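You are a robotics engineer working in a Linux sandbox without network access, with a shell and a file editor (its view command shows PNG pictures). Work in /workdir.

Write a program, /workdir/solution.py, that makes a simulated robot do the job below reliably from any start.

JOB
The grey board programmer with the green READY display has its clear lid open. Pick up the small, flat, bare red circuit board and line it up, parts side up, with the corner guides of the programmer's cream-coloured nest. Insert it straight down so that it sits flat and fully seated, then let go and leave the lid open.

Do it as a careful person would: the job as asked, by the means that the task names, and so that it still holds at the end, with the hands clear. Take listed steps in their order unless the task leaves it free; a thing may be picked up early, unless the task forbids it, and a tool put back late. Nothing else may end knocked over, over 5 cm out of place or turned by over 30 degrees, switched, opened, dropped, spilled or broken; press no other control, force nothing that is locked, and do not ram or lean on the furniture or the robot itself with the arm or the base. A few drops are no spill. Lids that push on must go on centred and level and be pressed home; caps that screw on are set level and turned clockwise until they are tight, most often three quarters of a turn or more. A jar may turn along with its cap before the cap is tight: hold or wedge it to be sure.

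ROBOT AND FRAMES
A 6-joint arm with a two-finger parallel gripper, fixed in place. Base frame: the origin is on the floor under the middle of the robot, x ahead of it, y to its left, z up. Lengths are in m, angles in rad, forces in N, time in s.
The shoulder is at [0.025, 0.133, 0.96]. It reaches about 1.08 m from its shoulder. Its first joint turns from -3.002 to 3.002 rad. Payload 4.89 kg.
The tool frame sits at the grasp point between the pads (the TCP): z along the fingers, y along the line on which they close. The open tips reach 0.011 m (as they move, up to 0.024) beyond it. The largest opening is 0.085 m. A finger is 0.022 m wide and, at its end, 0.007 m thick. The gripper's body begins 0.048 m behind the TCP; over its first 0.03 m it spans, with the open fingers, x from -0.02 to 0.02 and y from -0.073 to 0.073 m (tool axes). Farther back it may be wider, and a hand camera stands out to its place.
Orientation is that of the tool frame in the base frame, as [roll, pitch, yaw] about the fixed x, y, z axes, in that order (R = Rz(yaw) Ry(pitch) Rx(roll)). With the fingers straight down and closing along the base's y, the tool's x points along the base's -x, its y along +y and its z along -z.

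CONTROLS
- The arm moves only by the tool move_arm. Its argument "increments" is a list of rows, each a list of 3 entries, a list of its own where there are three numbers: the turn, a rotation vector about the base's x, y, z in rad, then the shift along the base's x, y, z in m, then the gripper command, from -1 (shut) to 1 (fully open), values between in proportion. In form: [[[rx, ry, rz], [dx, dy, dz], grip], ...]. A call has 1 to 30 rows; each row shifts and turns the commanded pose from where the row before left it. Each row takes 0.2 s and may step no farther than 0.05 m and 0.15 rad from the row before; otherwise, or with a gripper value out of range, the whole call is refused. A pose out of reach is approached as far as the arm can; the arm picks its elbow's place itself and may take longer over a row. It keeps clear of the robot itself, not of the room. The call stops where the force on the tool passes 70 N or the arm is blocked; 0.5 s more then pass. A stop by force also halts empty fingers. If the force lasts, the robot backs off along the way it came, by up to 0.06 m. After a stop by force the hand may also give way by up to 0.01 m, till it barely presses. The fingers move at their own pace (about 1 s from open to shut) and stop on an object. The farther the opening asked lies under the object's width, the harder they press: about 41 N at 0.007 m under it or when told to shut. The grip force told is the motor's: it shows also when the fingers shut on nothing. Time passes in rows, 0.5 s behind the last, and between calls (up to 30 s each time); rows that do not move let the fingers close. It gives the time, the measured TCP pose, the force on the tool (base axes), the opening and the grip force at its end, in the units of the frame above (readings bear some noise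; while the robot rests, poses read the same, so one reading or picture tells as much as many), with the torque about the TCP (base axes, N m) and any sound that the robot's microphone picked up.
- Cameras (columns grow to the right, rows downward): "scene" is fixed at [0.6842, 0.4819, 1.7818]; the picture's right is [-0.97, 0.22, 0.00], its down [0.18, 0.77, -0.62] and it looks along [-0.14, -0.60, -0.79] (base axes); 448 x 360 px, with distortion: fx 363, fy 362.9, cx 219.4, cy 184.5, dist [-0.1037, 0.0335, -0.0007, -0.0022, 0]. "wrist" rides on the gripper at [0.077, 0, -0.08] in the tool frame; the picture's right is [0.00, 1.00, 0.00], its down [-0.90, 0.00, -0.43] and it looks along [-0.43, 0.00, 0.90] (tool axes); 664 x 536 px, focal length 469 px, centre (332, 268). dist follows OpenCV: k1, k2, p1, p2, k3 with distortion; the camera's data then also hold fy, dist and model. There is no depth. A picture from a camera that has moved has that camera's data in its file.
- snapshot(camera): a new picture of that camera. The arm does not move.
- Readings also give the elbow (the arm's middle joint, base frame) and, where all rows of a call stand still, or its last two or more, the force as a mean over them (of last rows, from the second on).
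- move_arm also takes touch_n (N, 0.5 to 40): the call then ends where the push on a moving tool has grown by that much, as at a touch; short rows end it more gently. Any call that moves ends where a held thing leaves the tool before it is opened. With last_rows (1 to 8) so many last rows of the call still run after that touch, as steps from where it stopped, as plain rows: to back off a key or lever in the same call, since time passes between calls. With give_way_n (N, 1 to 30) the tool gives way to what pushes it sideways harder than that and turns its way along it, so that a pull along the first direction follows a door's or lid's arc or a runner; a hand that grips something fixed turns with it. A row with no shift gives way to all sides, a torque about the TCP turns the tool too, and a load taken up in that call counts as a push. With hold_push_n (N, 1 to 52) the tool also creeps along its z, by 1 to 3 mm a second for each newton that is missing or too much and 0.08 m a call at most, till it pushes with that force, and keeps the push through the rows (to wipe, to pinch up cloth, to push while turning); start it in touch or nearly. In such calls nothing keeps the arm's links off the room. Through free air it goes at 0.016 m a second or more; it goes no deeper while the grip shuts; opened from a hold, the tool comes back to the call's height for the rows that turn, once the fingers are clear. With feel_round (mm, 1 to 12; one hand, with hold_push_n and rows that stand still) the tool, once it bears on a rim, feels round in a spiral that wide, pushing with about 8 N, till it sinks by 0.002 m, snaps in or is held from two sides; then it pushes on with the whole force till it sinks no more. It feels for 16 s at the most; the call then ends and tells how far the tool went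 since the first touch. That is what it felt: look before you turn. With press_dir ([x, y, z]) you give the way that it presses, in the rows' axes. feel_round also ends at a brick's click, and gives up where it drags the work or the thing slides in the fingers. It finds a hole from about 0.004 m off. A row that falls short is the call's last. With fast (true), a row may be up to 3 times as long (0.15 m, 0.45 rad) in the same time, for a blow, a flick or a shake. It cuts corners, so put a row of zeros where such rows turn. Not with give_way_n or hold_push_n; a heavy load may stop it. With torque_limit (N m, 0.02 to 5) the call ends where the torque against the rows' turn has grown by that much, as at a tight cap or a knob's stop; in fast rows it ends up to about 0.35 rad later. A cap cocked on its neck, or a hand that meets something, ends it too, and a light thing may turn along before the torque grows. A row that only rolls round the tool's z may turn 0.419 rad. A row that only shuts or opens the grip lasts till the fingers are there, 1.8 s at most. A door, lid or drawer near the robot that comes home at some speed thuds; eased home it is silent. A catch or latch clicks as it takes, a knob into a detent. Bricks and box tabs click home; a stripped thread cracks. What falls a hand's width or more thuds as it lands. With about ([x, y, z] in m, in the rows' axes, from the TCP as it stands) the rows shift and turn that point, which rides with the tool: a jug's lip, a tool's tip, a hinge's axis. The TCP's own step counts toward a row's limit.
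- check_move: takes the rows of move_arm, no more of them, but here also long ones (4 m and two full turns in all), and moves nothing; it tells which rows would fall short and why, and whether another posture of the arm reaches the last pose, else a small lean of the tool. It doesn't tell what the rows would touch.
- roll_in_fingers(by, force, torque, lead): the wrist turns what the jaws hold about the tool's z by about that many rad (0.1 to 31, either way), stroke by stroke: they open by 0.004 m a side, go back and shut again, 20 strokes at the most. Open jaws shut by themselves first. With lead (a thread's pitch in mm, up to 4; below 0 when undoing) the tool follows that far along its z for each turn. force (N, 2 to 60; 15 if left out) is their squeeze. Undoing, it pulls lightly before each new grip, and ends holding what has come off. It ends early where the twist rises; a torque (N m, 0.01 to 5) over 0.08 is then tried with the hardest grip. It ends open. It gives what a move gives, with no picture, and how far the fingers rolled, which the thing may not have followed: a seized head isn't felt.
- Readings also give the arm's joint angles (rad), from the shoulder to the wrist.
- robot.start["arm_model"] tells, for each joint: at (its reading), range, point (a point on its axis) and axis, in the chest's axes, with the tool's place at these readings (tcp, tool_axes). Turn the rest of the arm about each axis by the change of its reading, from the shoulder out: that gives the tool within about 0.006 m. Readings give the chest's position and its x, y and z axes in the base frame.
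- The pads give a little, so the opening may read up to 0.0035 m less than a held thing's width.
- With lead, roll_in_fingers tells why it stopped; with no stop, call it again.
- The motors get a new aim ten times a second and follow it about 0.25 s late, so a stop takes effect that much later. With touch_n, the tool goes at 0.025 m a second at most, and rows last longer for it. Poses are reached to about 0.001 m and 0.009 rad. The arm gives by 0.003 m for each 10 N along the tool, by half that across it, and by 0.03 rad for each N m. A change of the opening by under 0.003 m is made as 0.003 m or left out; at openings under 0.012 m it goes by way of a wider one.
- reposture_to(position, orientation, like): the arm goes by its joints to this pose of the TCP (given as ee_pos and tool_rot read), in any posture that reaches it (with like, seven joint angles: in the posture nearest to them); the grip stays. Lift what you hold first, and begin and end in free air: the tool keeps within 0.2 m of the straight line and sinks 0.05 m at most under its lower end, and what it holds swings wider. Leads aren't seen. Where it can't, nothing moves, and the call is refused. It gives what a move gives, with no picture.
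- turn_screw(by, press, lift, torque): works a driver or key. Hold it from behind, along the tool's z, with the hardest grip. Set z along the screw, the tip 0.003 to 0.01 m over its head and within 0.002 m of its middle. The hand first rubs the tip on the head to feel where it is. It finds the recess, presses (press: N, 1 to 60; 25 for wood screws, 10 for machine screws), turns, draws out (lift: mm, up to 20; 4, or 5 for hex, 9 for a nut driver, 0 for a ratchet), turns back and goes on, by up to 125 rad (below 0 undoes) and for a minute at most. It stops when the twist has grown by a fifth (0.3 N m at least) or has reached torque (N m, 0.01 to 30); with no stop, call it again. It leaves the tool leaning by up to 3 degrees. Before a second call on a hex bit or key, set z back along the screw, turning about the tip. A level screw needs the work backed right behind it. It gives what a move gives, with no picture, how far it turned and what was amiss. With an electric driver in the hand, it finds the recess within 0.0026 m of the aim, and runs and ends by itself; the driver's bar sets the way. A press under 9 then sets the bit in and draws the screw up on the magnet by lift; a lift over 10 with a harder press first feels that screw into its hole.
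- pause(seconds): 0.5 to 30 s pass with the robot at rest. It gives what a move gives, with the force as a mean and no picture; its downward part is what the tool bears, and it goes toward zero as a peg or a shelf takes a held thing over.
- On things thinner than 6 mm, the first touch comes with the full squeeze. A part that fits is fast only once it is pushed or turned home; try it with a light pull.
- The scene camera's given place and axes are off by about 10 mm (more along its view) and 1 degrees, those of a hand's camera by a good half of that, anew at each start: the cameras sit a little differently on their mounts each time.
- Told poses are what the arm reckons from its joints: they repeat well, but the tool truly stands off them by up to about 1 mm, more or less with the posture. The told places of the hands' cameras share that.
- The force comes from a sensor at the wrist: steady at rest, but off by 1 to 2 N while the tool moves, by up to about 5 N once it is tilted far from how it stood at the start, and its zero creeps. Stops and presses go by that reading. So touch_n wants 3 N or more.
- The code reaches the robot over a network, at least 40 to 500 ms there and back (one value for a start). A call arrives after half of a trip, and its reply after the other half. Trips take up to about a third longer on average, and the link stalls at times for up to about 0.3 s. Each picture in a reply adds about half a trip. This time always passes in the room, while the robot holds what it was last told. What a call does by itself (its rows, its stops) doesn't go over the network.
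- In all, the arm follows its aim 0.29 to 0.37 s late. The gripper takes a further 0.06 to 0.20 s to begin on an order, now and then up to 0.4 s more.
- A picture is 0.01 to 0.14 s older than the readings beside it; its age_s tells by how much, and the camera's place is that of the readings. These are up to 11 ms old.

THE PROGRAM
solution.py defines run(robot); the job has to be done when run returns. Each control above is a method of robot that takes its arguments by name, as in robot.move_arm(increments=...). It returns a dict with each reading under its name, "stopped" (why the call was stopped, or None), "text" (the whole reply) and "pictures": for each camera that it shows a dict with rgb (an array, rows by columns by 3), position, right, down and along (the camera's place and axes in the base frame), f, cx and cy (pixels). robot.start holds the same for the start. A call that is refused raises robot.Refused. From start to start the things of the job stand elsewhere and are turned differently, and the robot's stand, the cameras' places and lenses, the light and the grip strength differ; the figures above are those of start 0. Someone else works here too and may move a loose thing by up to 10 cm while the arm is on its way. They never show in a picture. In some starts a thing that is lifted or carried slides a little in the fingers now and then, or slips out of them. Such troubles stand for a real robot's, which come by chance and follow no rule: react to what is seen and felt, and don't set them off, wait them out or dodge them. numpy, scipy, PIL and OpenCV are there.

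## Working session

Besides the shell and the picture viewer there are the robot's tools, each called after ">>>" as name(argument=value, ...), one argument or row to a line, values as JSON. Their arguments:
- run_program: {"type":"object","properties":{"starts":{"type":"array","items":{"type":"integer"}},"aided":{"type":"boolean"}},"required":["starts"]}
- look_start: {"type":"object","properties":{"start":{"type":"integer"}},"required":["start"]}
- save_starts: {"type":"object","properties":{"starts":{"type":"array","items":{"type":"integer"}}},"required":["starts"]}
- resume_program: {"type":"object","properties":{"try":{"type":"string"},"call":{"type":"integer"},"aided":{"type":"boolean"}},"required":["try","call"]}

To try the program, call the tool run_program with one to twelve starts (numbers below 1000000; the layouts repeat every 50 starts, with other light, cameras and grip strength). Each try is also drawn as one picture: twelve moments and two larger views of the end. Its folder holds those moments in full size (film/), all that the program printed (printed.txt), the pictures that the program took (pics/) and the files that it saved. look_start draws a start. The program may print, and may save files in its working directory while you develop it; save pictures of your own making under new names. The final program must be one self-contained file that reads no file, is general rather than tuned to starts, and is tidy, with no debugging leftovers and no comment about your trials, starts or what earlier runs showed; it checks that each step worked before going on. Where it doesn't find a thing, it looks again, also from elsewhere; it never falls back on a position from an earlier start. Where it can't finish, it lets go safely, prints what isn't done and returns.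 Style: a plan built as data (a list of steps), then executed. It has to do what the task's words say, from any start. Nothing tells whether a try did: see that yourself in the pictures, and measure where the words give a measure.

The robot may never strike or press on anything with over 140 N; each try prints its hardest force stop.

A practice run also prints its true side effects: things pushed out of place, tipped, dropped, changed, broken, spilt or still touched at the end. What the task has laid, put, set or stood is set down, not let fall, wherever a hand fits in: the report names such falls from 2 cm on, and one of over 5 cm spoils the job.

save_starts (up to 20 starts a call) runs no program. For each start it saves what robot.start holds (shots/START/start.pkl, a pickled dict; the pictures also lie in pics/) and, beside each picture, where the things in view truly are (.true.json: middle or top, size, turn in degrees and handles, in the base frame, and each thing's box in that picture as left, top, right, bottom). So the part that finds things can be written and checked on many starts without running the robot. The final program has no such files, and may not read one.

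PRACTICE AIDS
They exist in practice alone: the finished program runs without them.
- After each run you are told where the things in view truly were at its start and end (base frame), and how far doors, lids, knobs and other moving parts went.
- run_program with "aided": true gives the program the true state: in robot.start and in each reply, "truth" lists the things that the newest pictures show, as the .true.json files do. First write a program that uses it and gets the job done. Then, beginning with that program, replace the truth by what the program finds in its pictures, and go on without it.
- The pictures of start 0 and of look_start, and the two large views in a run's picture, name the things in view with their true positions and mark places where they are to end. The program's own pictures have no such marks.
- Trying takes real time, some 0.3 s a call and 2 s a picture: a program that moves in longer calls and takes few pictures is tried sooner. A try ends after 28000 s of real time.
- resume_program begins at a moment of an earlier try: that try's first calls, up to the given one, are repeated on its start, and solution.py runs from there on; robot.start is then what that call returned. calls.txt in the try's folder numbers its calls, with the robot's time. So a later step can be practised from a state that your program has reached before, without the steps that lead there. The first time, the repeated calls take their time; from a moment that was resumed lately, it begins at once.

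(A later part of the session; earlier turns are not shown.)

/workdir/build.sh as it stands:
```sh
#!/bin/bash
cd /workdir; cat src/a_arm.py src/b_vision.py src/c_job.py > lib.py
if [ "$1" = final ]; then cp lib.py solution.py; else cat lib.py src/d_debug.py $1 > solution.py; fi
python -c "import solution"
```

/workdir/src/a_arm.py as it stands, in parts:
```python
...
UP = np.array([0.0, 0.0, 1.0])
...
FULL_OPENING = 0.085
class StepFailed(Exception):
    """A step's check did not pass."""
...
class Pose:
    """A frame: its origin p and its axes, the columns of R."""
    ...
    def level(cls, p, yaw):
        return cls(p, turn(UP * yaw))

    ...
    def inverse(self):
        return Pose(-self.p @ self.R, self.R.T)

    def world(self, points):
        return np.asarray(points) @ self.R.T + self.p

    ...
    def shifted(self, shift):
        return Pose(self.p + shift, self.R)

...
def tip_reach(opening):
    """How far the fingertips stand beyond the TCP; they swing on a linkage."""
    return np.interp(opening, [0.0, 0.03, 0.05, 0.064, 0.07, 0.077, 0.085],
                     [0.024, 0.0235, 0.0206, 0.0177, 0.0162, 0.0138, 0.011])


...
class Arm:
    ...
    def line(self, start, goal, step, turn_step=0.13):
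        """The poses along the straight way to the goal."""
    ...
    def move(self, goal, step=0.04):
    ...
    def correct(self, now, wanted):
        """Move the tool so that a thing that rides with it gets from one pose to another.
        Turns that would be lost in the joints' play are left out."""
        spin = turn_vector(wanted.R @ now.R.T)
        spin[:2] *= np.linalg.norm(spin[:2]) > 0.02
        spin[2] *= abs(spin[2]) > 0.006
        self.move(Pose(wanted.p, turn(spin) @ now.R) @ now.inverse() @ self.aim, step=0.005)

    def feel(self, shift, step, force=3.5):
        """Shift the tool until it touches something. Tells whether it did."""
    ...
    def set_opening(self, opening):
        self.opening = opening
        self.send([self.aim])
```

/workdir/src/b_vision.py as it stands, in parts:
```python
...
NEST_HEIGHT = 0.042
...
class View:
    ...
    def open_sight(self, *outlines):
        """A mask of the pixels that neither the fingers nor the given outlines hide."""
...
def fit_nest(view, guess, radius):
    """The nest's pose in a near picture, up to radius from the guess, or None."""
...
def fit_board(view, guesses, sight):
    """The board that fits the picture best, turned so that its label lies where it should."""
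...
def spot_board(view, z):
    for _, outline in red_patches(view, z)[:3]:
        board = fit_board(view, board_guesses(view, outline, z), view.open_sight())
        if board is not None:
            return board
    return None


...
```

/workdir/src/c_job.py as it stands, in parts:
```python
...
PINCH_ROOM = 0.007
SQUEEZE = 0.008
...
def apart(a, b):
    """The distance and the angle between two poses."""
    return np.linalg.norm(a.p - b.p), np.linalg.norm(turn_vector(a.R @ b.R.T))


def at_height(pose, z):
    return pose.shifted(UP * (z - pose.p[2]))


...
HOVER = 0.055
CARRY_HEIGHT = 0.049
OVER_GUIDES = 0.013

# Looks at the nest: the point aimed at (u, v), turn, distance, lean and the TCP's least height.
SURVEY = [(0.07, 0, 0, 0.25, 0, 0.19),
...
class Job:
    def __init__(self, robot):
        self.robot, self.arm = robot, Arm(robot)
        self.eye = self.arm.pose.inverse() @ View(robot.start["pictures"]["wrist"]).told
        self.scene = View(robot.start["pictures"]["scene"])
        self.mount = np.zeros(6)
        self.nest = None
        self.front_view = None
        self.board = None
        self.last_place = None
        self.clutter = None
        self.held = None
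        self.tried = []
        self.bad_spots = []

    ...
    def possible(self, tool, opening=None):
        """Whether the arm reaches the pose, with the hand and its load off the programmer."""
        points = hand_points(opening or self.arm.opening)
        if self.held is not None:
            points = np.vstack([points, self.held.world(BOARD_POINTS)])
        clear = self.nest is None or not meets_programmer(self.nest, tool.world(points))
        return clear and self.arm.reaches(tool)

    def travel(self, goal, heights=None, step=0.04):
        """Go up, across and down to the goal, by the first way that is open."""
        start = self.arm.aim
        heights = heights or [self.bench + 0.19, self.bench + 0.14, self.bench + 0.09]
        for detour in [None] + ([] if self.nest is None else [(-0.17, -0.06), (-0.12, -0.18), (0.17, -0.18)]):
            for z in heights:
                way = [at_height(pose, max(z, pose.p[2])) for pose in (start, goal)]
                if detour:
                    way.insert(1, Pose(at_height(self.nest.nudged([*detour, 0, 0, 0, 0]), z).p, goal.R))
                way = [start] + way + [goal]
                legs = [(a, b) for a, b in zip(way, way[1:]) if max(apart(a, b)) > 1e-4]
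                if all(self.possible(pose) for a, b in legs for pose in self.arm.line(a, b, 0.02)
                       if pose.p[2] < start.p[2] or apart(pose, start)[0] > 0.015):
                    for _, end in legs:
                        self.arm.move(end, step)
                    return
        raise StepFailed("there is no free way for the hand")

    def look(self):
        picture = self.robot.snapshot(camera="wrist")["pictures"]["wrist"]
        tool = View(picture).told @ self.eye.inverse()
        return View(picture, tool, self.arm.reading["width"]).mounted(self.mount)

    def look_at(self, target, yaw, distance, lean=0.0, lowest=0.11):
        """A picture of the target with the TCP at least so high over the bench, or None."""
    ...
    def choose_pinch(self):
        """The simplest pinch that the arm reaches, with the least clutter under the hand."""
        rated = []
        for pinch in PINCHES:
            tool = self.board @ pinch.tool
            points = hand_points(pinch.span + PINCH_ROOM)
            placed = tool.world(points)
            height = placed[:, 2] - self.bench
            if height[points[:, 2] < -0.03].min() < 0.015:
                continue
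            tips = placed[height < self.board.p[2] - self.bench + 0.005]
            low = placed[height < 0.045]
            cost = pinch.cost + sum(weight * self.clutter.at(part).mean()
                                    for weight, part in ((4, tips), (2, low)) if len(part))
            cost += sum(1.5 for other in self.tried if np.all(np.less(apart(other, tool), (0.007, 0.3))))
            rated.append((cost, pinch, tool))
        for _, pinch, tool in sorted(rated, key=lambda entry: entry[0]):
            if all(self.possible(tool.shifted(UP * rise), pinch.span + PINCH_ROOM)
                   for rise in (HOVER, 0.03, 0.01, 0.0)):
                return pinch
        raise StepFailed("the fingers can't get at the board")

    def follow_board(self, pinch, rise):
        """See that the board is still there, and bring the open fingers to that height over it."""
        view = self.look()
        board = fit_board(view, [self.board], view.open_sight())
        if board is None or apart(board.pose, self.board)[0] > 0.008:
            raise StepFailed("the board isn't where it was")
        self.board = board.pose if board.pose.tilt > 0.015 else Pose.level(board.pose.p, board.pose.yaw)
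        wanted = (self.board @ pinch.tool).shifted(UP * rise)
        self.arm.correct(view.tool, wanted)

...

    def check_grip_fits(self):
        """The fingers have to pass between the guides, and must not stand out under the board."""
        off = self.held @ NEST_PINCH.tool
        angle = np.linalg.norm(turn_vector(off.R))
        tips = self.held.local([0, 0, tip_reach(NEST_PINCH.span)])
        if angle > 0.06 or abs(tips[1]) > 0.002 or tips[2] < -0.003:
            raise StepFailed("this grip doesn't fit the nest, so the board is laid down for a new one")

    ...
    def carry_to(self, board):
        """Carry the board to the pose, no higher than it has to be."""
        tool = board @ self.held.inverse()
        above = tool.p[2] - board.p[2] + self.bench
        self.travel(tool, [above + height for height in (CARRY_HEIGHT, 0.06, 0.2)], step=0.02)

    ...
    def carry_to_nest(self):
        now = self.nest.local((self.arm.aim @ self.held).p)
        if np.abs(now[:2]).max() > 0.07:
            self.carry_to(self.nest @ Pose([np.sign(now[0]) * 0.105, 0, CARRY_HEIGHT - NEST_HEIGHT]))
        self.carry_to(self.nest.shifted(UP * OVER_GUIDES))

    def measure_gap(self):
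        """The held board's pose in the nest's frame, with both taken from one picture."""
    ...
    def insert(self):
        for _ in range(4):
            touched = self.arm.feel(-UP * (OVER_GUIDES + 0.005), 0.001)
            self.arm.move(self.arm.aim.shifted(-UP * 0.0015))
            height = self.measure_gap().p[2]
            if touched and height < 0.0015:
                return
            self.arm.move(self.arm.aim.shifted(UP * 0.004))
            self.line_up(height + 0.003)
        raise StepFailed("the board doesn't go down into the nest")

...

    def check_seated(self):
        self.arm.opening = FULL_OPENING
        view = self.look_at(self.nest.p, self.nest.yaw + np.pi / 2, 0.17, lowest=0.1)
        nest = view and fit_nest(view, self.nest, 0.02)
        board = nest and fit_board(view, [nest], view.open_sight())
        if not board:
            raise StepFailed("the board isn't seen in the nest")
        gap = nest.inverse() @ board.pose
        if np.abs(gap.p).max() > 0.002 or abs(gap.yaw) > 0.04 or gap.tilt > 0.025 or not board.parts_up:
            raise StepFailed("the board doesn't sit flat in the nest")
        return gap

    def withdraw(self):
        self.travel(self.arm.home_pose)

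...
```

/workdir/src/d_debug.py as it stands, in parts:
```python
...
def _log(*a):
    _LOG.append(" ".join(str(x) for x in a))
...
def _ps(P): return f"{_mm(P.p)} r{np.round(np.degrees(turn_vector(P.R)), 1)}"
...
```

>>> run_program(
  starts=[0,1,2,3,22,11],
)

```text
start 0: the program ran to its end; ended at 90 s after 51 calls; force stops 0; side effects: none; picture: runs/012_start0/film.png
truly, at the start (base frame, m): circuit board middle [0.907, -0.015, 0.906], turned 136.0 degrees; programmer's nest top [0.797, -0.2, 0.942], turned -90.0 degrees
truly, at the end (base frame, m): circuit board middle [0.797, -0.2, 0.945], turned -90.0 degrees; programmer's nest top [0.797, -0.2, 0.942], turned -90.0 degrees
truly, parts that move: programmer lid turns from 0 (shut) to 105 (open) degrees: 105 at the start, 105 to 105 on the way, 105 at the end; hand pump plunger slides from 0 (shut) to 35 (open) mm: -0 at the start, -0 to -0 on the way, -0 at the end; red vent tap turns from 0 (shut) to 90 (open) degrees: 90 at the start, 90 to 90 on the way, 90 at the end; flash button slides from 0 (shut) to 2 (open) mm: -0 at the start, -0 to -0 on the way, -0 at the end; board test button slides from 0 (shut) to 0 (open) mm: -0 at the start, -0 to -0 on the way, -0 at the end; ribbed union nut turns from 0 (shut) to 360 (open) degrees: 0 at the start, 0 to 0 on the way, 0 at the end
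The board is seated in the nest and the lid is open.

start 1: the program ran to its end; ended at 148 s after 88 calls; force stops 0; side effects: none; picture: runs/012_start1/film.png
truly, at the start (base frame, m): circuit board middle [0.767, 0.153, 0.906], turned 48.0 degrees; programmer's nest top [0.747, -0.2, 0.942], turned -90.0 degrees; probe lead plug middle [0.77, 0.271, 0.905], turned 76.0 degrees; printed meter cover middle [0.765, 0.523, 0.928], turned 2.0 degrees
truly, at the end (base frame, m): circuit board middle [0.747, -0.2, 0.945], turned -90.0 degrees; programmer's nest top [0.747, -0.2, 0.942], turned -90.0 degrees; probe lead plug middle [0.77, 0.271, 0.905], turned 76.0 degrees; printed meter cover middle [0.765, 0.523, 0.928], turned 2.0 degrees
truly, parts that move: programmer lid turns from 0 (shut) to 105 (open) degrees: 105 at the start, 105 to 105 on the way, 105 at the end; flash button slides from 0 (shut) to 2 (open) mm: -0 at the start, -0 to -0 on the way, -0 at the end; hand pump plunger slides from 0 (shut) to 35 (open) mm: -0 at the start, -0 to -0 on the way, -0 at the end; red vent tap turns from 0 (shut) to 90 (open) degrees: 90 at the start, 90 to 90 on the way, 90 at the end; ribbed union nut turns from 0 (shut) to 360 (open) degrees: -0 at the start, -0 to -0 on the way, -0 at the end; grey union nut turns from 0 (shut) to 360 (open) degrees: 0 at the start, 0 to 0 on the way, 0 at the end; board test button slides from 0 (shut) to 0 (open) mm: -0 at the start, -0 to -0 on the way, -0 at the end; meter power button slides from 0 (shut) to 1 (open) mm: -0 at the start, -0 to -0 on the way, -0 at the end
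pinch the board: stopped in row 4: the held thing left the tool
check the grip: this grip doesn't fit the nest, so the board is laid down for a new one
The board is seated in the nest and the lid is open.

start 2: the program ran to its end; ended at 78 s after 66 calls; force stops 0; side effects: none; picture: runs/012_start2/film.png
truly, at the start (base frame, m): circuit board middle [0.849, -0.104, 0.906], turned -63.0 degrees; programmer's nest top [0.797, -0.3, 0.942], turned -90.0 degrees; probe lead plug middle [0.82, 0.171, 0.905], turned 76.0 degrees
truly, at the end (base frame, m): circuit board middle [0.928, -0.105, 0.906], turned -33.0 degrees; programmer's nest top [0.797, -0.3, 0.942], turned -90.0 degrees; board test button middle [0.904, -0.089, 0.911], slid to -0.0 (shut 0.0, open 0.0); four-pin plug middle [0.917, 0.002, 0.905], turned 20.0 degrees; display lens middle [0.78, -0.08, 0.904], turned -90.0 degrees; four-core sensor lead middle [0.968, 0.005, 0.908]; programmer lid middle [0.87, -0.3, 1.008], turned to 105.0 degrees (shut 0.0, open 105.0); white pressure sensor middle [0.953, 0.051, 0.922], turned 0.0 degrees; machined brass turbine body middle [0.976, 0.082, 0.921], turned 0.0 degrees; board programmer middle [0.785, -0.3, 0.927], turned -90.0 degrees; ribbed union nut middle [1.02, 0.094, 0.922], turned to -0.0 degrees (shut 0.0, open 360.0); grey printed turbine body middle [1.151, -0.022, 0.921], turned -91.0 degrees; black sensor lead middle [0.989, 0.15, 0.91]; flash button middle [0.727, -0.343, 0.943], slid to -0.0 (shut 0.0, open 0.002); antistatic tray middle [0.98, -0.365, 0.906], turned -90.0 degrees; white probe lead middle [0.845, 0.185, 0.905]
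truly, parts that move: programmer lid turns from 0 (shut) to 105 (open) degrees: 105 at the start, 105 to 105 on the way, 105 at the end; hand pump plunger slides from 0 (shut) to 35 (open) mm: -0 at the start, -0 to -0 on the way, -0 at the end; flash button slides from 0 (shut) to 2 (open) mm: -0 at the start, -0 to -0 on the way, -0 at the end; red vent tap turns from 0 (shut) to 90 (open) degrees: 90 at the start, 90 to 90 on the way, 90 at the end; ribbed union nut turns from 0 (shut) to 360 (open) degrees: -0 at the start, -0 to -0 on the way, -0 at the end; board test button slides from 0 (shut) to 0 (open) mm: -0 at the start, -0 to -0 on the way, -0 at the end
pinch the board: the board isn't where it was
pinch the board: there is no free way for the hand
pinch the board: there is no free way for the hand
pinch the board: there is no free way for the hand
pinch the board: there is no free way for the hand
pinch the board: there is no free way for the hand
pinch the board: there is no free way for the hand
pinch the board: there is no free way for the hand
pinch the board: there is no free way for the hand
pinch the board: there is no free way for the hand
pinch the board: there is no free way for the hand
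pinch the board: there is no free way for the hand
pinch the board: there is no free way for the hand
pinch the board: there is no free way for the hand
pinch the board: there is no free way for the hand
pinch the board: there is no free way for the hand
pinch the board: there is no free way for the hand
pinch the board: there is no free way for the hand
pinch the board: there is no free way for the hand
pinch the board: there is no free way for the hand
pinch the board: there is no free way for the hand
pinch the board: there is no free way for the hand
pinch the board: there is no free way for the hand
pinch the board: there is no free way for the hand
pinch the board: there is no free way for the hand
pinch the board: there is no free way for the hand
pinch the board: there is no free way for the hand
pinch the board: there is no free way for the hand
pinch the board: there is no free way for the hand
pinch the board: there is no free way for the hand
pinch the board: there is no free way for the hand
Not done: pinch the board, check the grip, carry the board over the nest, line it up with the guides, insert it, let go, check that it is seated, withdraw the hand

start 3: the program ran to its end; ended at 155 s after 108 calls; force stops 0; side effects: none; picture: runs/012_start3/film.png
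truly, at the start (base frame, m): circuit board middle [0.809, 0.068, 0.906], turned -107.0 degrees; programmer's nest top [0.797, -0.3, 0.942], turned -90.0 degrees
truly, at the end (base frame, m): circuit board middle [0.797, -0.3, 0.945], turned -90.0 degrees; programmer's nest top [0.797, -0.3, 0.942], turned -90.0 degrees
truly, parts that move: programmer lid turns from 0 (shut) to 105 (open) degrees: 105 at the start, 105 to 105 on the way, 105 at the end; flash button slides from 0 (shut) to 2 (open) mm: -0 at the start, -0 to -0 on the way, -0 at the end; hand pump plunger slides from 0 (shut) to 35 (open) mm: -0 at the start, -0 to -0 on the way, -0 at the end; red vent tap turns from 0 (shut) to 90 (open) degrees: 90 at the start, 90 to 90 on the way, 90 at the end; ribbed union nut turns from 0 (shut) to 360 (open) degrees: -0 at the start, -0 to -0 on the way, -0 at the end; grey union nut turns from 0 (shut) to 360 (open) degrees: 0 at the start, 0 to 0 on the way, 0 at the end; board test button slides from 0 (shut) to 0 (open) mm: -0 at the start, -0 to -0 on the way, -0 at the end; right double base unit door turns from 0 (shut) to 108 (open) degrees: 0 at the start, 0 to 0 on the way, 0 at the end
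carry the board over the nest: stopped in row 5: the held thing left the tool
carry the board over the nest: stopped in row 8: the held thing left the tool
check the grip: this grip doesn't fit the nest, so the board is laid down for a new one
The board is seated in the nest and the lid is open.

start 22: the program ran to its end; ended at 210 s after 138 calls; force stops 0; side effects: none; picture: runs/012_start22/film.png
truly, at the start (base frame, m): circuit board middle [1.011, 0.034, 0.906], turned 175.0 degrees; programmer's nest top [0.697, -0.35, 0.942], turned -90.0 degrees; probe lead plug middle [0.72, 0.121, 0.905], turned 76.0 degrees
truly, at the end (base frame, m): circuit board middle [0.697, -0.35, 0.945], turned -90.0 degrees; programmer's nest top [0.697, -0.35, 0.942], turned -90.0 degrees; probe lead plug middle [0.72, 0.121, 0.905], turned 76.0 degrees
truly, parts that move: programmer lid turns from 0 (shut) to 105 (open) degrees: 105 at the start, 105 to 105 on the way, 105 at the end; flash button slides from 0 (shut) to 2 (open) mm: -0 at the start, -0 to -0 on the way, -0 at the end; hand pump plunger slides from 0 (shut) to 35 (open) mm: -0 at the start, -0 to -0 on the way, -0 at the end; red vent tap turns from 0 (shut) to 90 (open) degrees: 90 at the start, 90 to 90 on the way, 90 at the end; ribbed union nut turns from 0 (shut) to 360 (open) degrees: -0 at the start, -0 to -0 on the way, -0 at the end; grey union nut turns from 0 (shut) to 360 (open) degrees: 0 at the start, 0 to 0 on the way, 0 at the end; board test button slides from 0 (shut) to 0 (open) mm: -0 at the start, -0 to -0 on the way, -0 at the end; right double base unit door turns from 0 (shut) to 108 (open) degrees: 0 at the start, 0 to 0 on the way, 0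 at the end
check the grip: this grip doesn't fit the nest, so the board is laid down for a new one
   stopped in row 28: the held thing left the tool
pinch the board: the board isn't where it was
carry the board over the nest: stopped in row 9: the held thing left the tool
check the grip: this grip doesn't fit the nest, so the board is laid down for a new one
   stopped in row 4: the held thing left the tool
check the grip: this grip doesn't fit the nest, so the board is laid down for a new one
The board is seated in the nest and the lid is open.

start 11: the program ran to its end; ended at 126 s after 71 calls; force stops 0; side effects: none; picture: runs/012_start11/film.png
truly, at the start (base frame, m): circuit board middle [0.645, -0.75, 0.906], turned 86.0 degrees; programmer's nest top [0.175, -0.811, 0.942], turned -135.0 degrees; display lens middle [0.318, -0.643, 0.904], turned -135.0 degrees; probe lead plug middle [0.524, -0.494, 0.905], turned 31.0 degrees; board programmer middle [0.166, -0.803, 0.927], turned -135.0 degrees; programmer lid middle [0.227, -0.863, 1.008], turned to 105.0 degrees (shut 0.0, open 105.0); four-pin plug middle [0.473, -0.682, 0.905], turned -25.0 degrees; white probe lead middle [0.552, -0.502, 0.905]
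truly, at the end (base frame, m): circuit board middle [0.175, -0.811, 0.945], turned -135.0 degrees; programmer's nest top [0.175, -0.811, 0.942], turned -135.0 degrees; display lens middle [0.318, -0.643, 0.904], turned -135.0 degrees; probe lead plug middle [0.524, -0.494, 0.905], turned 31.0 degrees; board programmer middle [0.166, -0.803, 0.927], turned -135.0 degrees; programmer lid middle [0.227, -0.863, 1.008], turned to 105.0 degrees (shut 0.0, open 105.0); four-pin plug middle [0.473, -0.682, 0.905], turned -25.0 degrees; white probe lead middle [0.552, -0.502, 0.905]
truly, parts that move: programmer lid turns from 0 (shut) to 105 (open) degrees: 105 at the start, 105 to 105 on the way, 105 at the end; hand pump plunger slides from 0 (shut) to 35 (open) mm: -0 at the start, -0 to -0 on the way, -0 at the end; red vent tap turns from 0 (shut) to 90 (open) degrees: 90 at the start, 90 to 90 on the way, 90 at the end; flash button slides from 0 (shut) to 2 (open) mm: -0 at the start, -0 to -0 on the way, -0 at the end; ribbed union nut turns from 0 (shut) to 360 (open) degrees: -0 at the start, -0 to -0 on the way, -0 at the end; grey union nut turns from 0 (shut) to 360 (open) degrees: 0 at the start, 0 to 0 on the way, 0 at the end; board test button slides from 0 (shut) to 0 (open) mm: -0 at the start, -0 to -0 on the way, -0 at the end
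check the grip: this grip doesn't fit the nest, so the board is laid down for a new one
The board is seated in the nest and the lid is open.
```

```bash
cd /workdir && for s in 0 1 3 22 11; do echo == $s; grep -v "pic \|check_grip_fits cpu\|pinch_board cpu" runs/012_start$s/log.txt | sed 's/cpu[0-9.]* //' | cut -c1-170; done; head -30 runs/012_start2/log.txt | grep -v pic
```

```text
== 0
6s find_nest 
29s measure_nest [ 797.8 -199.7  941. ] r[ -0.  -0. -90.] mount [-3.1 -6.1  0.5] [ 0.2  0.  -0.5]
34s find_board [907.4 -14.4 902.1] yaw 136.5 tilt 0.8 
34s choose_pinch [0. 0. 0.] r[0. 0. 0.] cost 0.00
42s follow_board [906.2 -15.5 902.8] yaw 136.5 tilt 0.0 
   feel [ -0.  -0. -45.] touched False went [  0.    0.  -45.8] z 0.9285
47s follow_board [906.6 -15.3 902.9] yaw 136.5 tilt 0.0 
   feel [ -0.   -0.  -15.4] touched True went [  0.3  -0.2 -13.3] z 0.9162
56s check_hold [-0.3  0.8 -0.4] r[ 1.8 -1.2 -0.8] w 0.0695 g 39.5
65s carry_to_nest 
65s check_hold [-0.2  1.1 -0.5] r[ 2.2 -0.7 -0.5] w 0.0695 g 39.7
65s measure_gap [ 1.1  1.2 12.8] r[0.5 0.4 0.6] F [0.3, 0.5, -0.1] z 0.9705
66s check_hold [ 0.3  1.1 -0.6] r[2.2 0.3 0.4] w 0.0695 g 39.6
66s measure_gap [ 0.5  0.5 12.7] r[0.5 1.3 1. ] F [-0.2, 0.1, 0.3] z 0.9705
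68s check_hold [ 0.3  1.1 -0.6] r[2.1 0.3 0.4] w 0.0695 g 38.7
68s measure_gap [ 0.3 -0.3 13.3] r[ 0.2  0.3 -0.1] F [0.3, -0.1, -0.1] z 0.9710
   feel [ -0.  -0. -18.] touched True went [  0.4   0.2 -12.8] z 0.9582
74s check_hold [-0.3  1.  -0.5] r[ 1.9 -0.6 -0.4] w 0.0695 g 39.5
74s measure_gap [-0.3  0.1  0.7] r[-0.5 -0.5 -0.8] F [0.3, -0.7, 3.3] z 0.9583
74s insert 
78s let_go 
82s check_seated [-0.1 -0.1  0.1] r[-0.1  0.2 -0.2]
90s withdraw 
== 1
6s find_nest 
27s measure_nest [ 748.3 -199.9  941.5] r[ -0.   -0.  -90.1] mount [-0.2 -1.5  7.9] [ 0.2 -0.7  1. ]
31s find_board [767.7 152.9 903.4] yaw 47.7 tilt 0.5 
31s choose_pinch [0. 0. 0.] r[0. 0. 0.] cost 0.00
40s follow_board [767.2 153.4 903.8] yaw 47.8 tilt 0.0 
   feel [ -0.  -0. -45.] touched False went [  0.4  -0.1 -44.9] z 0.9301
45s follow_board [767.4 153.1 904. ] yaw 47.8 tilt 0.0 
   feel [ -0.   -0.  -15.4] touched True went [ -0.8  -0.2 -13.2] z 0.9169
   STOP stopped in row 4: the held thing left the tool; the commanded pose is now the measured one [0.7662, 0.1533, 0.9285]
53s pinch_board FAILED stopped in row 4: the held thing left the tool | tool [766.2 153.3 928.5] w 0.0616
55s let_go 
61s find_board [768.2 154.3 904.2] yaw 48.1 tilt 0.9 
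61s choose_pinch [0. 0. 0.] r[  -0.   -0. -180.] cost 1.00
69s follow_board [768.5 153.9 903.8] yaw 48.3 tilt 0.0 
   feel [ -0.  -0. -45.] touched False went [  0.1  -0.2 -45.7] z 0.9289
73s follow_board [768.6 153.9 903.8] yaw 48.3 tilt 0.0 
   feel [ -0.   -0.  -15.4] touched True went [ -0.1  -0.1 -13. ] z 0.9172
80s check_hold [-0.7  0.6 -0.3] r[ -0.   -1.  179.3] w 0.0696 g 32.1
80s check_grip_fits FAILED this grip doesn't fit the nest, so the board is laid down for a new one | tool [769.5 153.6 929. ] w 0.0696
80s choose_spot [-200. -175.  -42.] r[0. 0. 0.]
   feel [ -0.  -0. -21.] touched True went [  0.2  -0.2 -13.2] z 0.9173
96s let_go 
96s lay_down 
104s find_board [577.5   1.8 898.4] yaw -89.4 tilt 0.2 
104s choose_pinch [0. 0. 0.] r[0. 0. 0.] cost 0.00
110s follow_board [576.8   1.6 899.8] yaw -89.3 tilt 0.0 
   feel [ -0.  -0. -45.] touched False went [  0.2   1.  -45.4] z 0.9255
114s follow_board [576.9   1.6 900.4] yaw -89.3 tilt 0.0 
   feel [ -0.   -0.  -15.4] touched True went [  0.1   0.2 -12.6] z 0.9140
121s check_hold [-0.7 -0.5 -0.2] r[ 0.9 -0.3 -0.3] w 0.0696 g 32.6
128s carry_to_nest 
128s check_hold [-0.5 -0.2 -0.6] r[ 1.8  0.1 -0. ] w 0.0696 g 32.0
128s measure_gap [-0.6  2.6 12.2] r[0.7 0.1 0.3] F [-0.1, 0.3, 0.2] z 0.9709
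129s check_hold [-0.4 -0.2 -0.7] r[1.6 0.2 0. ] w 0.0696 g 32.1
129s measure_gap [ 0.2 -0.3 13. ] r[0.6 0.2 0.4] F [0.2, 0.1, -0.2] z 0.9717
   feel [ -0.  -0. -18.] touched True went [  0.8  -0.1 -13. ] z 0.9587
135s check_hold [-0.2 -0.6 -0.1] r[1.  0.6 0.5] w 0.0696 g 32.4
135s measure_gap [ 0.3 -0.1  0.6] r[-0.1  0.6  0.8] F [0.2, 0.2, 2.5] z 0.9586
135s insert 
138s let_go 
142s check_seated [-0.2 -0.2  0.1] r[ 0.1 -0.   0.2]
148s withdraw 
== 3
4s find_nest 
24s measure_nest [ 798.1 -301.3  941.9] r[ -0.  -0. -90.] mount [-0.1 -5.3  7.2] [-0.1 -0.3 -0.2]
28s find_board [809.6  66.7 903.5] yaw -107.3 tilt 0.2 
28s choose_pinch [0. 0. 0.] r[0. 0. 0.] cost 0.00
34s follow_board [809.4  66.1 903.9] yaw -107.3 tilt 0.0 
   feel [ -0.  -0. -45.] touched False went [ -0.3  -0.1 -45.2] z 0.9293
38s follow_board [809.8  66.  904.1] yaw -107.2 tilt 0.0 
   feel [ -0.   -0.  -15.4] touched True went [ -0.2   0.3 -13.1] z 0.9171
45s check_hold [ 2.  -0.4  0.1] r[ 1.  -0.   0.5] w 0.0693 g 43.3
   STOP stopped in row 5: the held thing left the tool; the commanded pose is now the measured one [0.8064, -0.0074, 0.9652]
48s carry_to_nest FAILED stopped in row 5: the held thing left the tool | tool [806.4  -7.4 965.2] w 0.0624
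50s let_go 
52s find_board [801.7   4.5 903.8] yaw -104.8 tilt 0.4 
52s choose_pinch [0. 0. 0.] r[0. 0. 0.] cost 0.00
56s follow_board [801.6   3.5 903.9] yaw -104.7 tilt 0.0 
   feel [ -0.  -0. -45.] touched False went [  0.    0.4 -45.3] z 0.9294
60s follow_board [801.8   3.5 904. ] yaw -104.6 tilt 0.0 
   feel [ -0.   -0.  -15.4] touched True went [  0.3   0.7 -11.8] z 0.9187
67s check_hold [ 1.9 -0.8 -0.7] r[1.  0.1 0.5] w 0.0696 g 43.2
   STOP stopped in row 8: the held thing left the tool; the commanded pose is now the measured one [0.8005, -0.1494, 0.9653]
71s carry_to_nest FAILED stopped in row 8: the held thing left the tool | tool [ 800.5 -149.4  965.3] w 0.0624
73s let_go 
75s find_board [ 798.6 -137.3  902.5] yaw -100.0 tilt 6.4 
75s choose_pinch [-2.1 17.8 -6.4] r[-11.6 -13.1 -82.5] cost 2.56
82s follow_board [ 798.6 -137.3  904.7] yaw -99.9 tilt 4.5 
   feel [ -0.  -0. -45.] touched False went [  0.6  -0.1 -45.4] z 0.9384
86s follow_board [ 798.6 -137.1  904.3] yaw -99.9 tilt 4.7 
   feel [ -0.   -0.  -14.4] touched True went [  0.6  -0.8 -12.3] z 0.9261
93s check_hold [  2.2 -23.9   0.3] r[-12.  -12.2 -87. ] w 0.0513 g 44.2
93s check_grip_fits FAILED this grip doesn't fit the nest, so the board is laid down for a new one | tool [ 804.5 -121.2  938.3] w 0.0513
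93s choose_spot [-100. -150.  -42.] r[0. 0. 0.]
   feel [ -0.  -0. -21.] touched True went [  0.3  -0.3 -13. ] z 0.9237
106s let_go 
106s lay_down 
112s find_board [ 648.2 -204.6  898.6] yaw -90.3 tilt 0.4 
112s choose_pinch [0. 0. 0.] r[0. 0. 0.] cost 0.00
118s follow_board [ 647.6 -204.2  900.2] yaw -90.3 tilt 0.0 
   feel [ -0.  -0. -45.] touched False went [  0.2   0.1 -44.7] z 0.9254
123s follow_board [ 647.7 -204.5  900.8] yaw -90.2 tilt 0.0 
   feel [ -0.   -0.  -15.4] touched True went [ -0.1   0.3 -12.9] z 0.9140
130s check_hold [ 1.6 -0.4  0.2] r[ 0.5 -0.  -0.2] w 0.0696 g 43.9
136s carry_to_nest 
136s check_hold [ 1.6  0.6 -0.9] r[ 1.9  0.1 -0.1] w 0.0696 g 44.1
136s measure_gap [ 1.   1.3 11.7] r[1.3 0.  0.2] F [-0.5, -0.2, -0.2] z 0.9706
137s check_hold [ 1.6  0.6 -0.9] r[1.8 0.4 0.1] w 0.0696 g 43.5
137s measure_gap [ 0.6  0.4 13.4] r[-0.2  0.3  0.5] F [-0.3, -0.2, -0.1] z 0.9726
138s check_hold [ 1.6  0.6 -0.9] r[1.8 0.3 0.1] w 0.0696 g 43.8
138s measure_gap [-0.1 -0.3 13.1] r[-0.4  0.2 -0. ] F [0.0, 0.1, -0.2] z 0.9723
   feel [ -0.  -0. -18.] touched True went [  0.6   0.1 -12.8] z 0.9595
143s check_hold [ 1.9  0.  -0.2] r[1.  0.7 0.5] w 0.0696 g 43.5
143s measure_gap [ 0.3 -0.3  1. ] r[-1.1  0.6  0.3] F [0.5, -0.4, 2.5] z 0.9594
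143s insert 
147s let_go 
150s check_seated [-0.2 -0.3  0.2] r[0.1 0.1 0. ]
155s withdraw 
== 22
5s find_nest 
25s measure_nest [ 697.7 -349.6  940.7] r[ -0.   -0.  -90.1] mount [ 2.3 -0.8  5.5] [-0.1 -0.4  0.1]
29s find_board [1011.1   34.7  903. ] yaw 174.9 tilt 1.2 
29s choose_pinch [-0.   1.7 -6.9] r[-18.9 -18.9 -88.6] cost 2.04
33s follow_board [1011.3   34.6  903.6] yaw 174.8 tilt 1.2 
   feel [ -0.  -0. -45.] touched False went [  0.4   0.3 -45.1] z 0.9362
37s follow_board [1011.8   34.5  903.1] yaw 175.0 tilt 1.0 
   feel [ -0.   -0.  -14.4] touched True went [ -0.1  -0.1 -12.1] z 0.9243
44s check_hold [ -1.2 -10.5  -3.9] r[-16.3 -19.8 -88. ] w 0.0509 g 25.6
44s check_grip_fits FAILED this grip doesn't fit the nest, so the board is laid down for a new one | tool [1014.4   34.5  936.5] w 0.0509
44s choose_spot [-100. -150.  -42.] r[0. 0. 0.]
   STOP stopped in row 28: the held thing left the tool; the commanded pose is now the measured one [0.5497, -0.2481, 0.9705]
52s lay_down FAILED stopped in row 28: the held thing left the tool | tool [ 549.7 -248.1  970.5] w 0.0432
54s let_go 
60s find_board [ 570.7 -239.2  896.5] yaw -85.2 tilt 0.1 
60s choose_pinch [0. 0. 0.] r[0. 0. 0.] cost 0.00
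64s follow_board FAILED the board isn't where it was | tool [ 571.6 -239.9  967.8] w 0.0771
64s pinch_board FAILED the board isn't where it was | tool [ 571.6 -239.9  967.8] w 0.0771
66s let_go 
70s find_board [ 530.1 -203.6  897.9] yaw -87.9 tilt 0.9 
70s choose_pinch [0. 0. 0.] r[0. 0. 0.] cost 0.00
75s follow_board [ 530.  -203.1  899.3] yaw -88.0 tilt 0.0 
   feel [ -0.  -0. -45.] touched False went [ -0.1  -0.1 -45. ] z 0.9252
79s follow_board [ 530.2 -203.2  899.7] yaw -88.0 tilt 0.0 
   feel [ -0.   -0.  -15.4] touched True went [  0.4  -0.3 -11.9] z 0.9135
87s check_hold [-1.1 -0.6 -0.9] r[-0.  -0.6 -0.2] w 0.0696 g 26.0
   STOP stopped in row 9: the held thing left the tool; the commanded pose is now the measured one [0.6991, -0.2465, 0.9644]
90s carry_to_nest FAILED stopped in row 9: the held thing left the tool | tool [ 699.1 -246.5  964.4] w 0.0616
92s let_go 
97s find_board [ 655.7 -234.5  898.4] yaw -87.6 tilt 0.4 
97s choose_pinch [ 0.   0.  -4.2] r[  0.   0. -90.] cost 1.20
106s follow_board [ 653.8 -234.2  900.4] yaw -87.5 tilt 0.0 
   feel [ -0.  -0. -45.] touched False went [  0.2  -0.1 -44.9] z 0.9307
110s follow_board [ 653.3 -234.1  900.7] yaw -87.5 tilt 0.0 
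   feel [ -0.   -0.  -14.4] touched True went [  0.4  -0.5 -11.7] z 0.9190
117s check_hold [-0.8  0.4 -3.9] r[  0.1  -0.5 -90.5] w 0.0509 g 26.0
117s check_grip_fits FAILED this grip doesn't fit the nest, so the board is laid down for a new one | tool [ 654.6 -234.5  930.5] w 0.0509
117s choose_spot [-100. -150.  -42.] r[0. 0. 0.]
   STOP stopped in row 4: the held thing left the tool; the commanded pose is now the measured one [0.5968, -0.2423, 0.9674]
120s lay_down FAILED stopped in row 4: the held thing left the tool | tool [ 596.8 -242.3  967.4] w 0.0432
122s let_go 
130s find_board [ 639.8 -241.4  898.2] yaw -84.3 tilt 0.1 
130s choose_pinch [ 0.   0.  -4.2] r[  0.   0. -90.] cost 1.20
138s follow_board [ 637.3 -240.3  900.3] yaw -84.3 tilt 1.1 
   feel [ -0.  -0. -45.] touched False went [  0.3   0.  -45.5] z 0.9302
142s follow_board [ 637.2 -240.5  900.5] yaw -84.3 tilt 0.0 
   feel [ -0.   -0.  -14.4] touched True went [ -0.1   0.  -11.3] z 0.9192
150s check_hold [-0.9 -0.2 -4.7] r[ -0.5   0.9 -90.2] w 0.0509 g 25.9
150s check_grip_fits FAILED this grip doesn't fit the nest, so the board is laid down for a new one | tool [ 637.6 -240.7  931.2] w 0.0509
150s choose_spot [-100. -150.  -42.] r[0. 0. 0.]
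   feel [ -0.  -0. -21.] touched True went [  0.1   0.4 -13.4] z 0.9217
162s let_go 
162s lay_down 
168s find_board [ 549.3 -250.2  897.7] yaw -89.9 tilt 0.2 
168s choose_pinch [0. 0. 0.] r[0. 0. 0.] cost 0.00
173s follow_board [ 548.4 -249.1  899.4] yaw -89.9 tilt 0.0 
   feel [ -0.  -0. -45.] touched False went [  0.2   0.1 -45.3] z 0.9249
178s follow_board [ 548.8 -248.9  899.7] yaw -89.9 tilt 0.0 
   feel [ -0.   -0.  -15.4] touched True went [ -0.4   0.5 -11.4] z 0.9136
185s check_hold [-1.1 -0.4 -0.7] r[ 0.8 -0.9 -0.2] w 0.0696 g 26.1
191s carry_to_nest 
191s check_hold [-1.  -0.2 -0.9] r[ 1.3 -0.6 -0.1] w 0.0696 g 26.3
191s measure_gap [ 0.2  0.6 12.5] r[ 0.6  0.3 -0.2] F [0.5, 0.3, -1.1] z 0.9704
192s check_hold [-1.1 -0.3 -0.7] r[ 1.2 -0.8 -0.2] w 0.0696 g 26.5
192s measure_gap [ 0.5 -0.1 12.8] r[ 0.4  0.  -0.2] F [0.8, 0.7, -1.2] z 0.9704
   feel [ -0.  -0. -18.] touched True went [ -0.3   0.8 -11.9] z 0.9585
197s check_hold [-0.9 -0.1 -0.3] r[-0.6 -0.3  0.2] w 0.0696 g 26.2
197s measure_gap [-0.   0.1  1.2] r[-1.4  0.5  0.2] F [0.2, 0.2, 2.0] z 0.9584
197s insert 
201s let_go 
204s check_seated [-0.  -0.2  0.1] r[-0.  -0.1 -0. ]
210s withdraw 
== 11
5s find_nest 
28s measure_nest [ 175.6 -812.1  942.2] r[  -0.   -0. -135.] mount [-0.7  0.8 -9.9] [ 0.3  0.2 -0.4]
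34s find_board [ 645.8 -751.   903.7] yaw 85.8 tilt 0.2 
34s choose_pinch [-5.6  0.  -3.1] r[-0.  24.1 -0. ] cost 2.07
43s follow_board [ 644.6 -750.1  904.2] yaw 85.9 tilt 1.2 
   feel [ -0.  -0. -45.] touched False went [ -0.3   0.  -45.5] z 0.9333
48s follow_board [ 644.4 -750.3  904. ] yaw 85.8 tilt 0.9 
   feel [ -0.   -0.  -15.4] touched True went [  0.   -0.3 -13.4] z 0.9204
56s check_hold [ 0.4  2.  -2.5] r[24.2 -1.4 -0.4] w 0.0696 g 21.8
56s check_grip_fits FAILED this grip doesn't fit the nest, so the board is laid down for a new one | tool [ 639.3 -748.8  932. ] w 0.0696
56s choose_spot [-100. -150.  -42.] r[0. 0. 0.]
   feel [ -0.  -0. -21.] touched True went [  0.2  -0.1 -12.5] z 0.9208
73s let_go 
73s lay_down 
79s find_board [ 142.  -635.5  898.1] yaw -135.2 tilt 0.5 
79s choose_pinch [0. 0. 0.] r[0. 0. 0.] cost 0.00
86s follow_board [ 142.6 -634.5  900.1] yaw -135.2 tilt 0.0 
   feel [ -0.  -0. -45.] touched False went [  0.2  -0.5 -45. ] z 0.9256
91s follow_board [ 142.7 -634.5  900.5] yaw -135.1 tilt 0.0 
   feel [ -0.   -0.  -15.4] touched True went [  0.3   0.1 -12.6] z 0.9143
99s check_hold [0.5 0.3 0.2] r[-0.5  0.1  0.2] w 0.0696 g 21.8
106s carry_to_nest 
106s check_hold [0.5 0.4 0.2] r[-0.2  0.2  0.2] w 0.0696 g 22.0
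106s measure_gap [-1.9 -0.7 13.1] r[ 0.2  0.3 -0.1] F [-0.1, -0.6, 0.1] z 0.9714
108s check_hold [0.5 0.4 0.1] r[-0.   0.2  0.3] w 0.0696 g 22.1
108s measure_gap [-0.2 -0.1 12.6] r[ 0.3  0.3 -0.1] F [0.3, -0.2, 0.0] z 0.9709
   feel [ -0.  -0. -18.] touched True went [  0.3  -0.7 -11.5] z 0.9594
113s check_hold [0.4 0.4 0.2] r[-0.5  0.3  0.3] w 0.0696 g 22.3
113s measure_gap [-0.1  0.4  0.4] r[-0.1  0.4  0.1] F [0.0, -0.7, 1.2] z 0.9588
113s insert 
117s let_go 
121s check_seated [-0.1  0.  -0.3] r[-0.1  0.3 -0.1]
126s withdraw 
5s find_nest cpu1.5 
27s measure_nest cpu1.1 [ 798.1 -299.8  940.9] r[  0.    0.  -89.8] mount [-2.1 -1.8  1.2] [0.3 0.3 0.2]
31s find_board cpu0.1 [ 849.5 -103.7  902.7] yaw -62.6 tilt 0.8 
31s choose_pinch cpu0.1 [0. 0. 0.] r[0. 0. 0.] cost 0.00
36s follow_board FAILED the board isn't where it was | tool [ 849.6 -103.4  974.6] w 0.0772
36s pinch_board FAILED the board isn't where it was | tool [ 849.6 -103.4  974.6] w 0.0772
38s let_go cpu0.0 
44s find_board cpu0.2 [ 928.  -104.5  903.5] yaw -32.7 tilt 1.1 
44s choose_pinch cpu0.1 [0. 0. 0.] r[0. 0. 0.] cost 0.00
44s pinch_board FAILED there is no free way for the hand | tool [ 890.1  -99.1 1068.4] w 0.0772
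44s let_go cpu0.0 
46s find_board cpu0.1 [ 927.9 -104.5  903.5] yaw -32.7 tilt 1.1 
46s choose_pinch cpu0.1 [0. 0. 0.] r[0. 0. 0.] cost 0.00
46s pinch_board FAILED there is no free way for the hand | tool [ 890.1  -99.  1068.5] w 0.0772
46s let_go cpu0.0 
46s find_board cpu0.1 [ 928.  -104.5  903.5] yaw -32.7 tilt 1.2 
46s choose_pinch cpu0.1 [0. 0. 0.] r[0. 0. 0.] cost 0.00
```

```bash
cd /workdir && python - <<'EOF'
s=open('src/c_job.py').read()
a=s.index('    def travel('); b=s.index('    def look(self)')
s=s[:a]+'''    def travel(self, goal, heights=None, step=0.04):
        """Go up, across and down to the goal, by the first way that is open."""
        start = self.arm.aim
        heights = heights or [self.bench + height for height in (0.19, 0.14, 0.1, 0.06)]
        for detour, z in product([None] + (DETOURS if self.nest else []), heights):
            way = [at_height(pose, max(z, pose.p[2])) for pose in (start, goal)] + [goal]
            if detour:
                way.insert(1, at_height(Pose(self.nest.world([*detour, 0]), goal.R), z))
            if all(self.possible(pose) for a, b in zip(way, way[1:]) for pose in self.arm.line(a, b, 0.015)):
                for pose in way:
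                    if max(apart(pose, self.arm.aim)) > 1e-4:
                        self.arm.move(pose, step)
                return
        raise StepFailed("there is no free way for the hand")

'''+s[b:]
s=s.replace('''OVER_GUIDES = 0.013
''','''OVER_GUIDES = 0.013
DETOURS = [(-0.17, -0.06), (-0.12, -0.18), (0.17, -0.18)]
''',1)
s=s.replace('''def at_height(pose, z):''','''def backed_off(tool, distance):
    """The tool raised as steeply as it can be with the board staying between the fingers."""
    way = UP - tool.R[:, 1] * tool.R[2, 1]
    return tool.shifted(way * distance / np.linalg.norm(way))


def at_height(pose, z):''')
s=s.replace('''            cost += sum(1.5 for other in self.tried if np.all(np.less(apart(other, tool), (0.007, 0.3))))
''','''            cost += sum(blame for other, blame in self.tried.items()
                        if np.all(np.less(apart(other, tool), (0.007, 0.3))))
''')
s=s.replace("self.tried = []","self.tried = {}")
s=s.replace("self.possible(tool.shifted(UP * rise), pinch.span + PINCH_ROOM)","self.possible(backed_off(tool, rise), pinch.span + PINCH_ROOM)")
a=s.index('    def follow_board('); b=s.index('    def check_grip_fits(')
s=s[:a]+'''    def follow_board(self, pinch, distance):
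        """See that the board is still there, and bring the open fingers to that distance over it."""
        view = self.look()
        board = fit_board(view, [self.board], view.open_sight())
        if board is None or apart(board.pose, self.board)[0] > 0.008:
            raise StepFailed("the board isn't where it was")
        self.board = board.pose if board.pose.tilt > 0.025 else Pose.level(board.pose.p, board.pose.yaw)
        self.arm.correct(view.tool, backed_off(self.board @ pinch.tool, distance))

    def pinch_board(self):
        pinch, arm = self.choose_pinch(), self.arm
        planned = self.board @ pinch.tool
        self.tried[planned] = 1.5
        arm.opening = pinch.span + PINCH_ROOM
        self.travel(backed_off(planned, HOVER))
        self.follow_board(pinch, HOVER)
        down = planned.p - backed_off(planned, 1.0).p
        if arm.feel(down * (HOVER - 0.01), 0.004, force=5):
            raise StepFailed("something is in the hand's way")
        self.follow_board(pinch, 0.01)
        swing = tip_reach(pinch.span) - tip_reach(arm.opening)
        if not arm.feel(down * (0.013 + swing), 0.001):
            arm.move(arm.aim.shifted(-down * (0.002 + swing)))
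        if swing - (arm.pose.p - (self.board @ pinch.tool).p) @ down > 0.003:
            raise StepFailed("a finger came down on something")
        arm.set_opening(pinch.span - SQUEEZE)
        if abs(arm.reading["width"] - pinch.span) > 0.0035:
            raise StepFailed("the fingers didn't close on the board")
        self.held = arm.pose.inverse() @ self.board
        self.tried[planned] = 0.4
        arm.move(arm.aim.shifted(UP * 0.012), step=0.004)
        self.check_hold()

    def check_hold(self):
        """Measure how the board sits in the fingers. Returns the picture."""
        view = self.look()
        expected = view.tool @ self.held
        board = (fit_board(view, [expected], np.ones(view.rgb.shape[:2], np.uint8))
                 or spot_board(view, expected.p[2]))
        if board is None or apart(board.pose, expected)[0] > 0.03:
            raise StepFailed("the board isn't seen in the fingers")
        self.held = view.tool.inverse() @ board.pose
        return view

'''+s[b:]
s=s.replace('''CARRY_HEIGHT - NEST_HEIGHT]))
''','''CARRY_HEIGHT - NEST_HEIGHT]))
            self.check_hold()
            self.check_grip_fits()
''')
s=s.replace("if touched and height < 0.0015:","if touched and height < 0.002:")
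a=s.index('    def check_seated('); b=s.index('    def withdraw(')
s=s[:a]+'''    def check_seated(self):
        self.arm.opening = FULL_OPENING
        for turned in (0, 0.4):
            view = self.look_at(self.nest.p, self.nest.yaw + np.pi / 2 + turned, 0.17, lowest=0.1)
            nest = view and fit_nest(view, self.nest, 0.02)
            board = nest and fit_board(view, [nest], view.open_sight())
            if board and board.parts_up:
                gap = nest.inverse() @ board.pose
                if np.abs(gap.p).max() < 0.001 and abs(gap.yaw) < 0.03 and gap.tilt < 0.02:
                    return gap
        raise StepFailed("the board isn't seen sitting flat in the nest")

'''+s[b:]
open('src/c_job.py','w').write(s)
EOF
cat > src/e_drop.py <<'EOF'

# practice only: let the board fall on the way over the programmer's edge
_carry = Job.carry_to_nest
_drops = []
def _carry_drop(self):
    if len(_drops) >= 4: return _carry(self)
    rng = np.random.default_rng(int(self.scene.rgb.sum()) + len(_drops))
    u = rng.uniform(-0.095, -0.02); _drops.append(u)
    self.carry_to(self.nest @ Pose([-0.105, 0, OVER_GUIDES]))
    self.carry_to(self.nest @ Pose([u, 0, OVER_GUIDES]))
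    self.arm.set_opening(0.074)
    _log(f"DROP at u={u*1e3:.0f}")
    self.arm.opening = 0.074
    raise StepFailed("practice drop")
Job.carry_to_nest = _carry_drop
_fb = Job.find_board
def _fb2(self):
    _fb(self); _log("   in nest frame", _ps(self.nest.inverse() @ self.board))
Job.find_board = _fb2
MOST_SETBACKS = 16
EOF
./build.sh src/e_drop.py
cat > show.sh <<'EOF'
#!/bin/bash
# show.sh run-dir pattern
for d in $1; do echo "== $d"; grep -E "$2" $d/log.txt | sed 's/cpu[0-9.]* //' | cut -c1-${3:-150}; done
EOF
chmod +x show.sh
```

```text
(no output)
```

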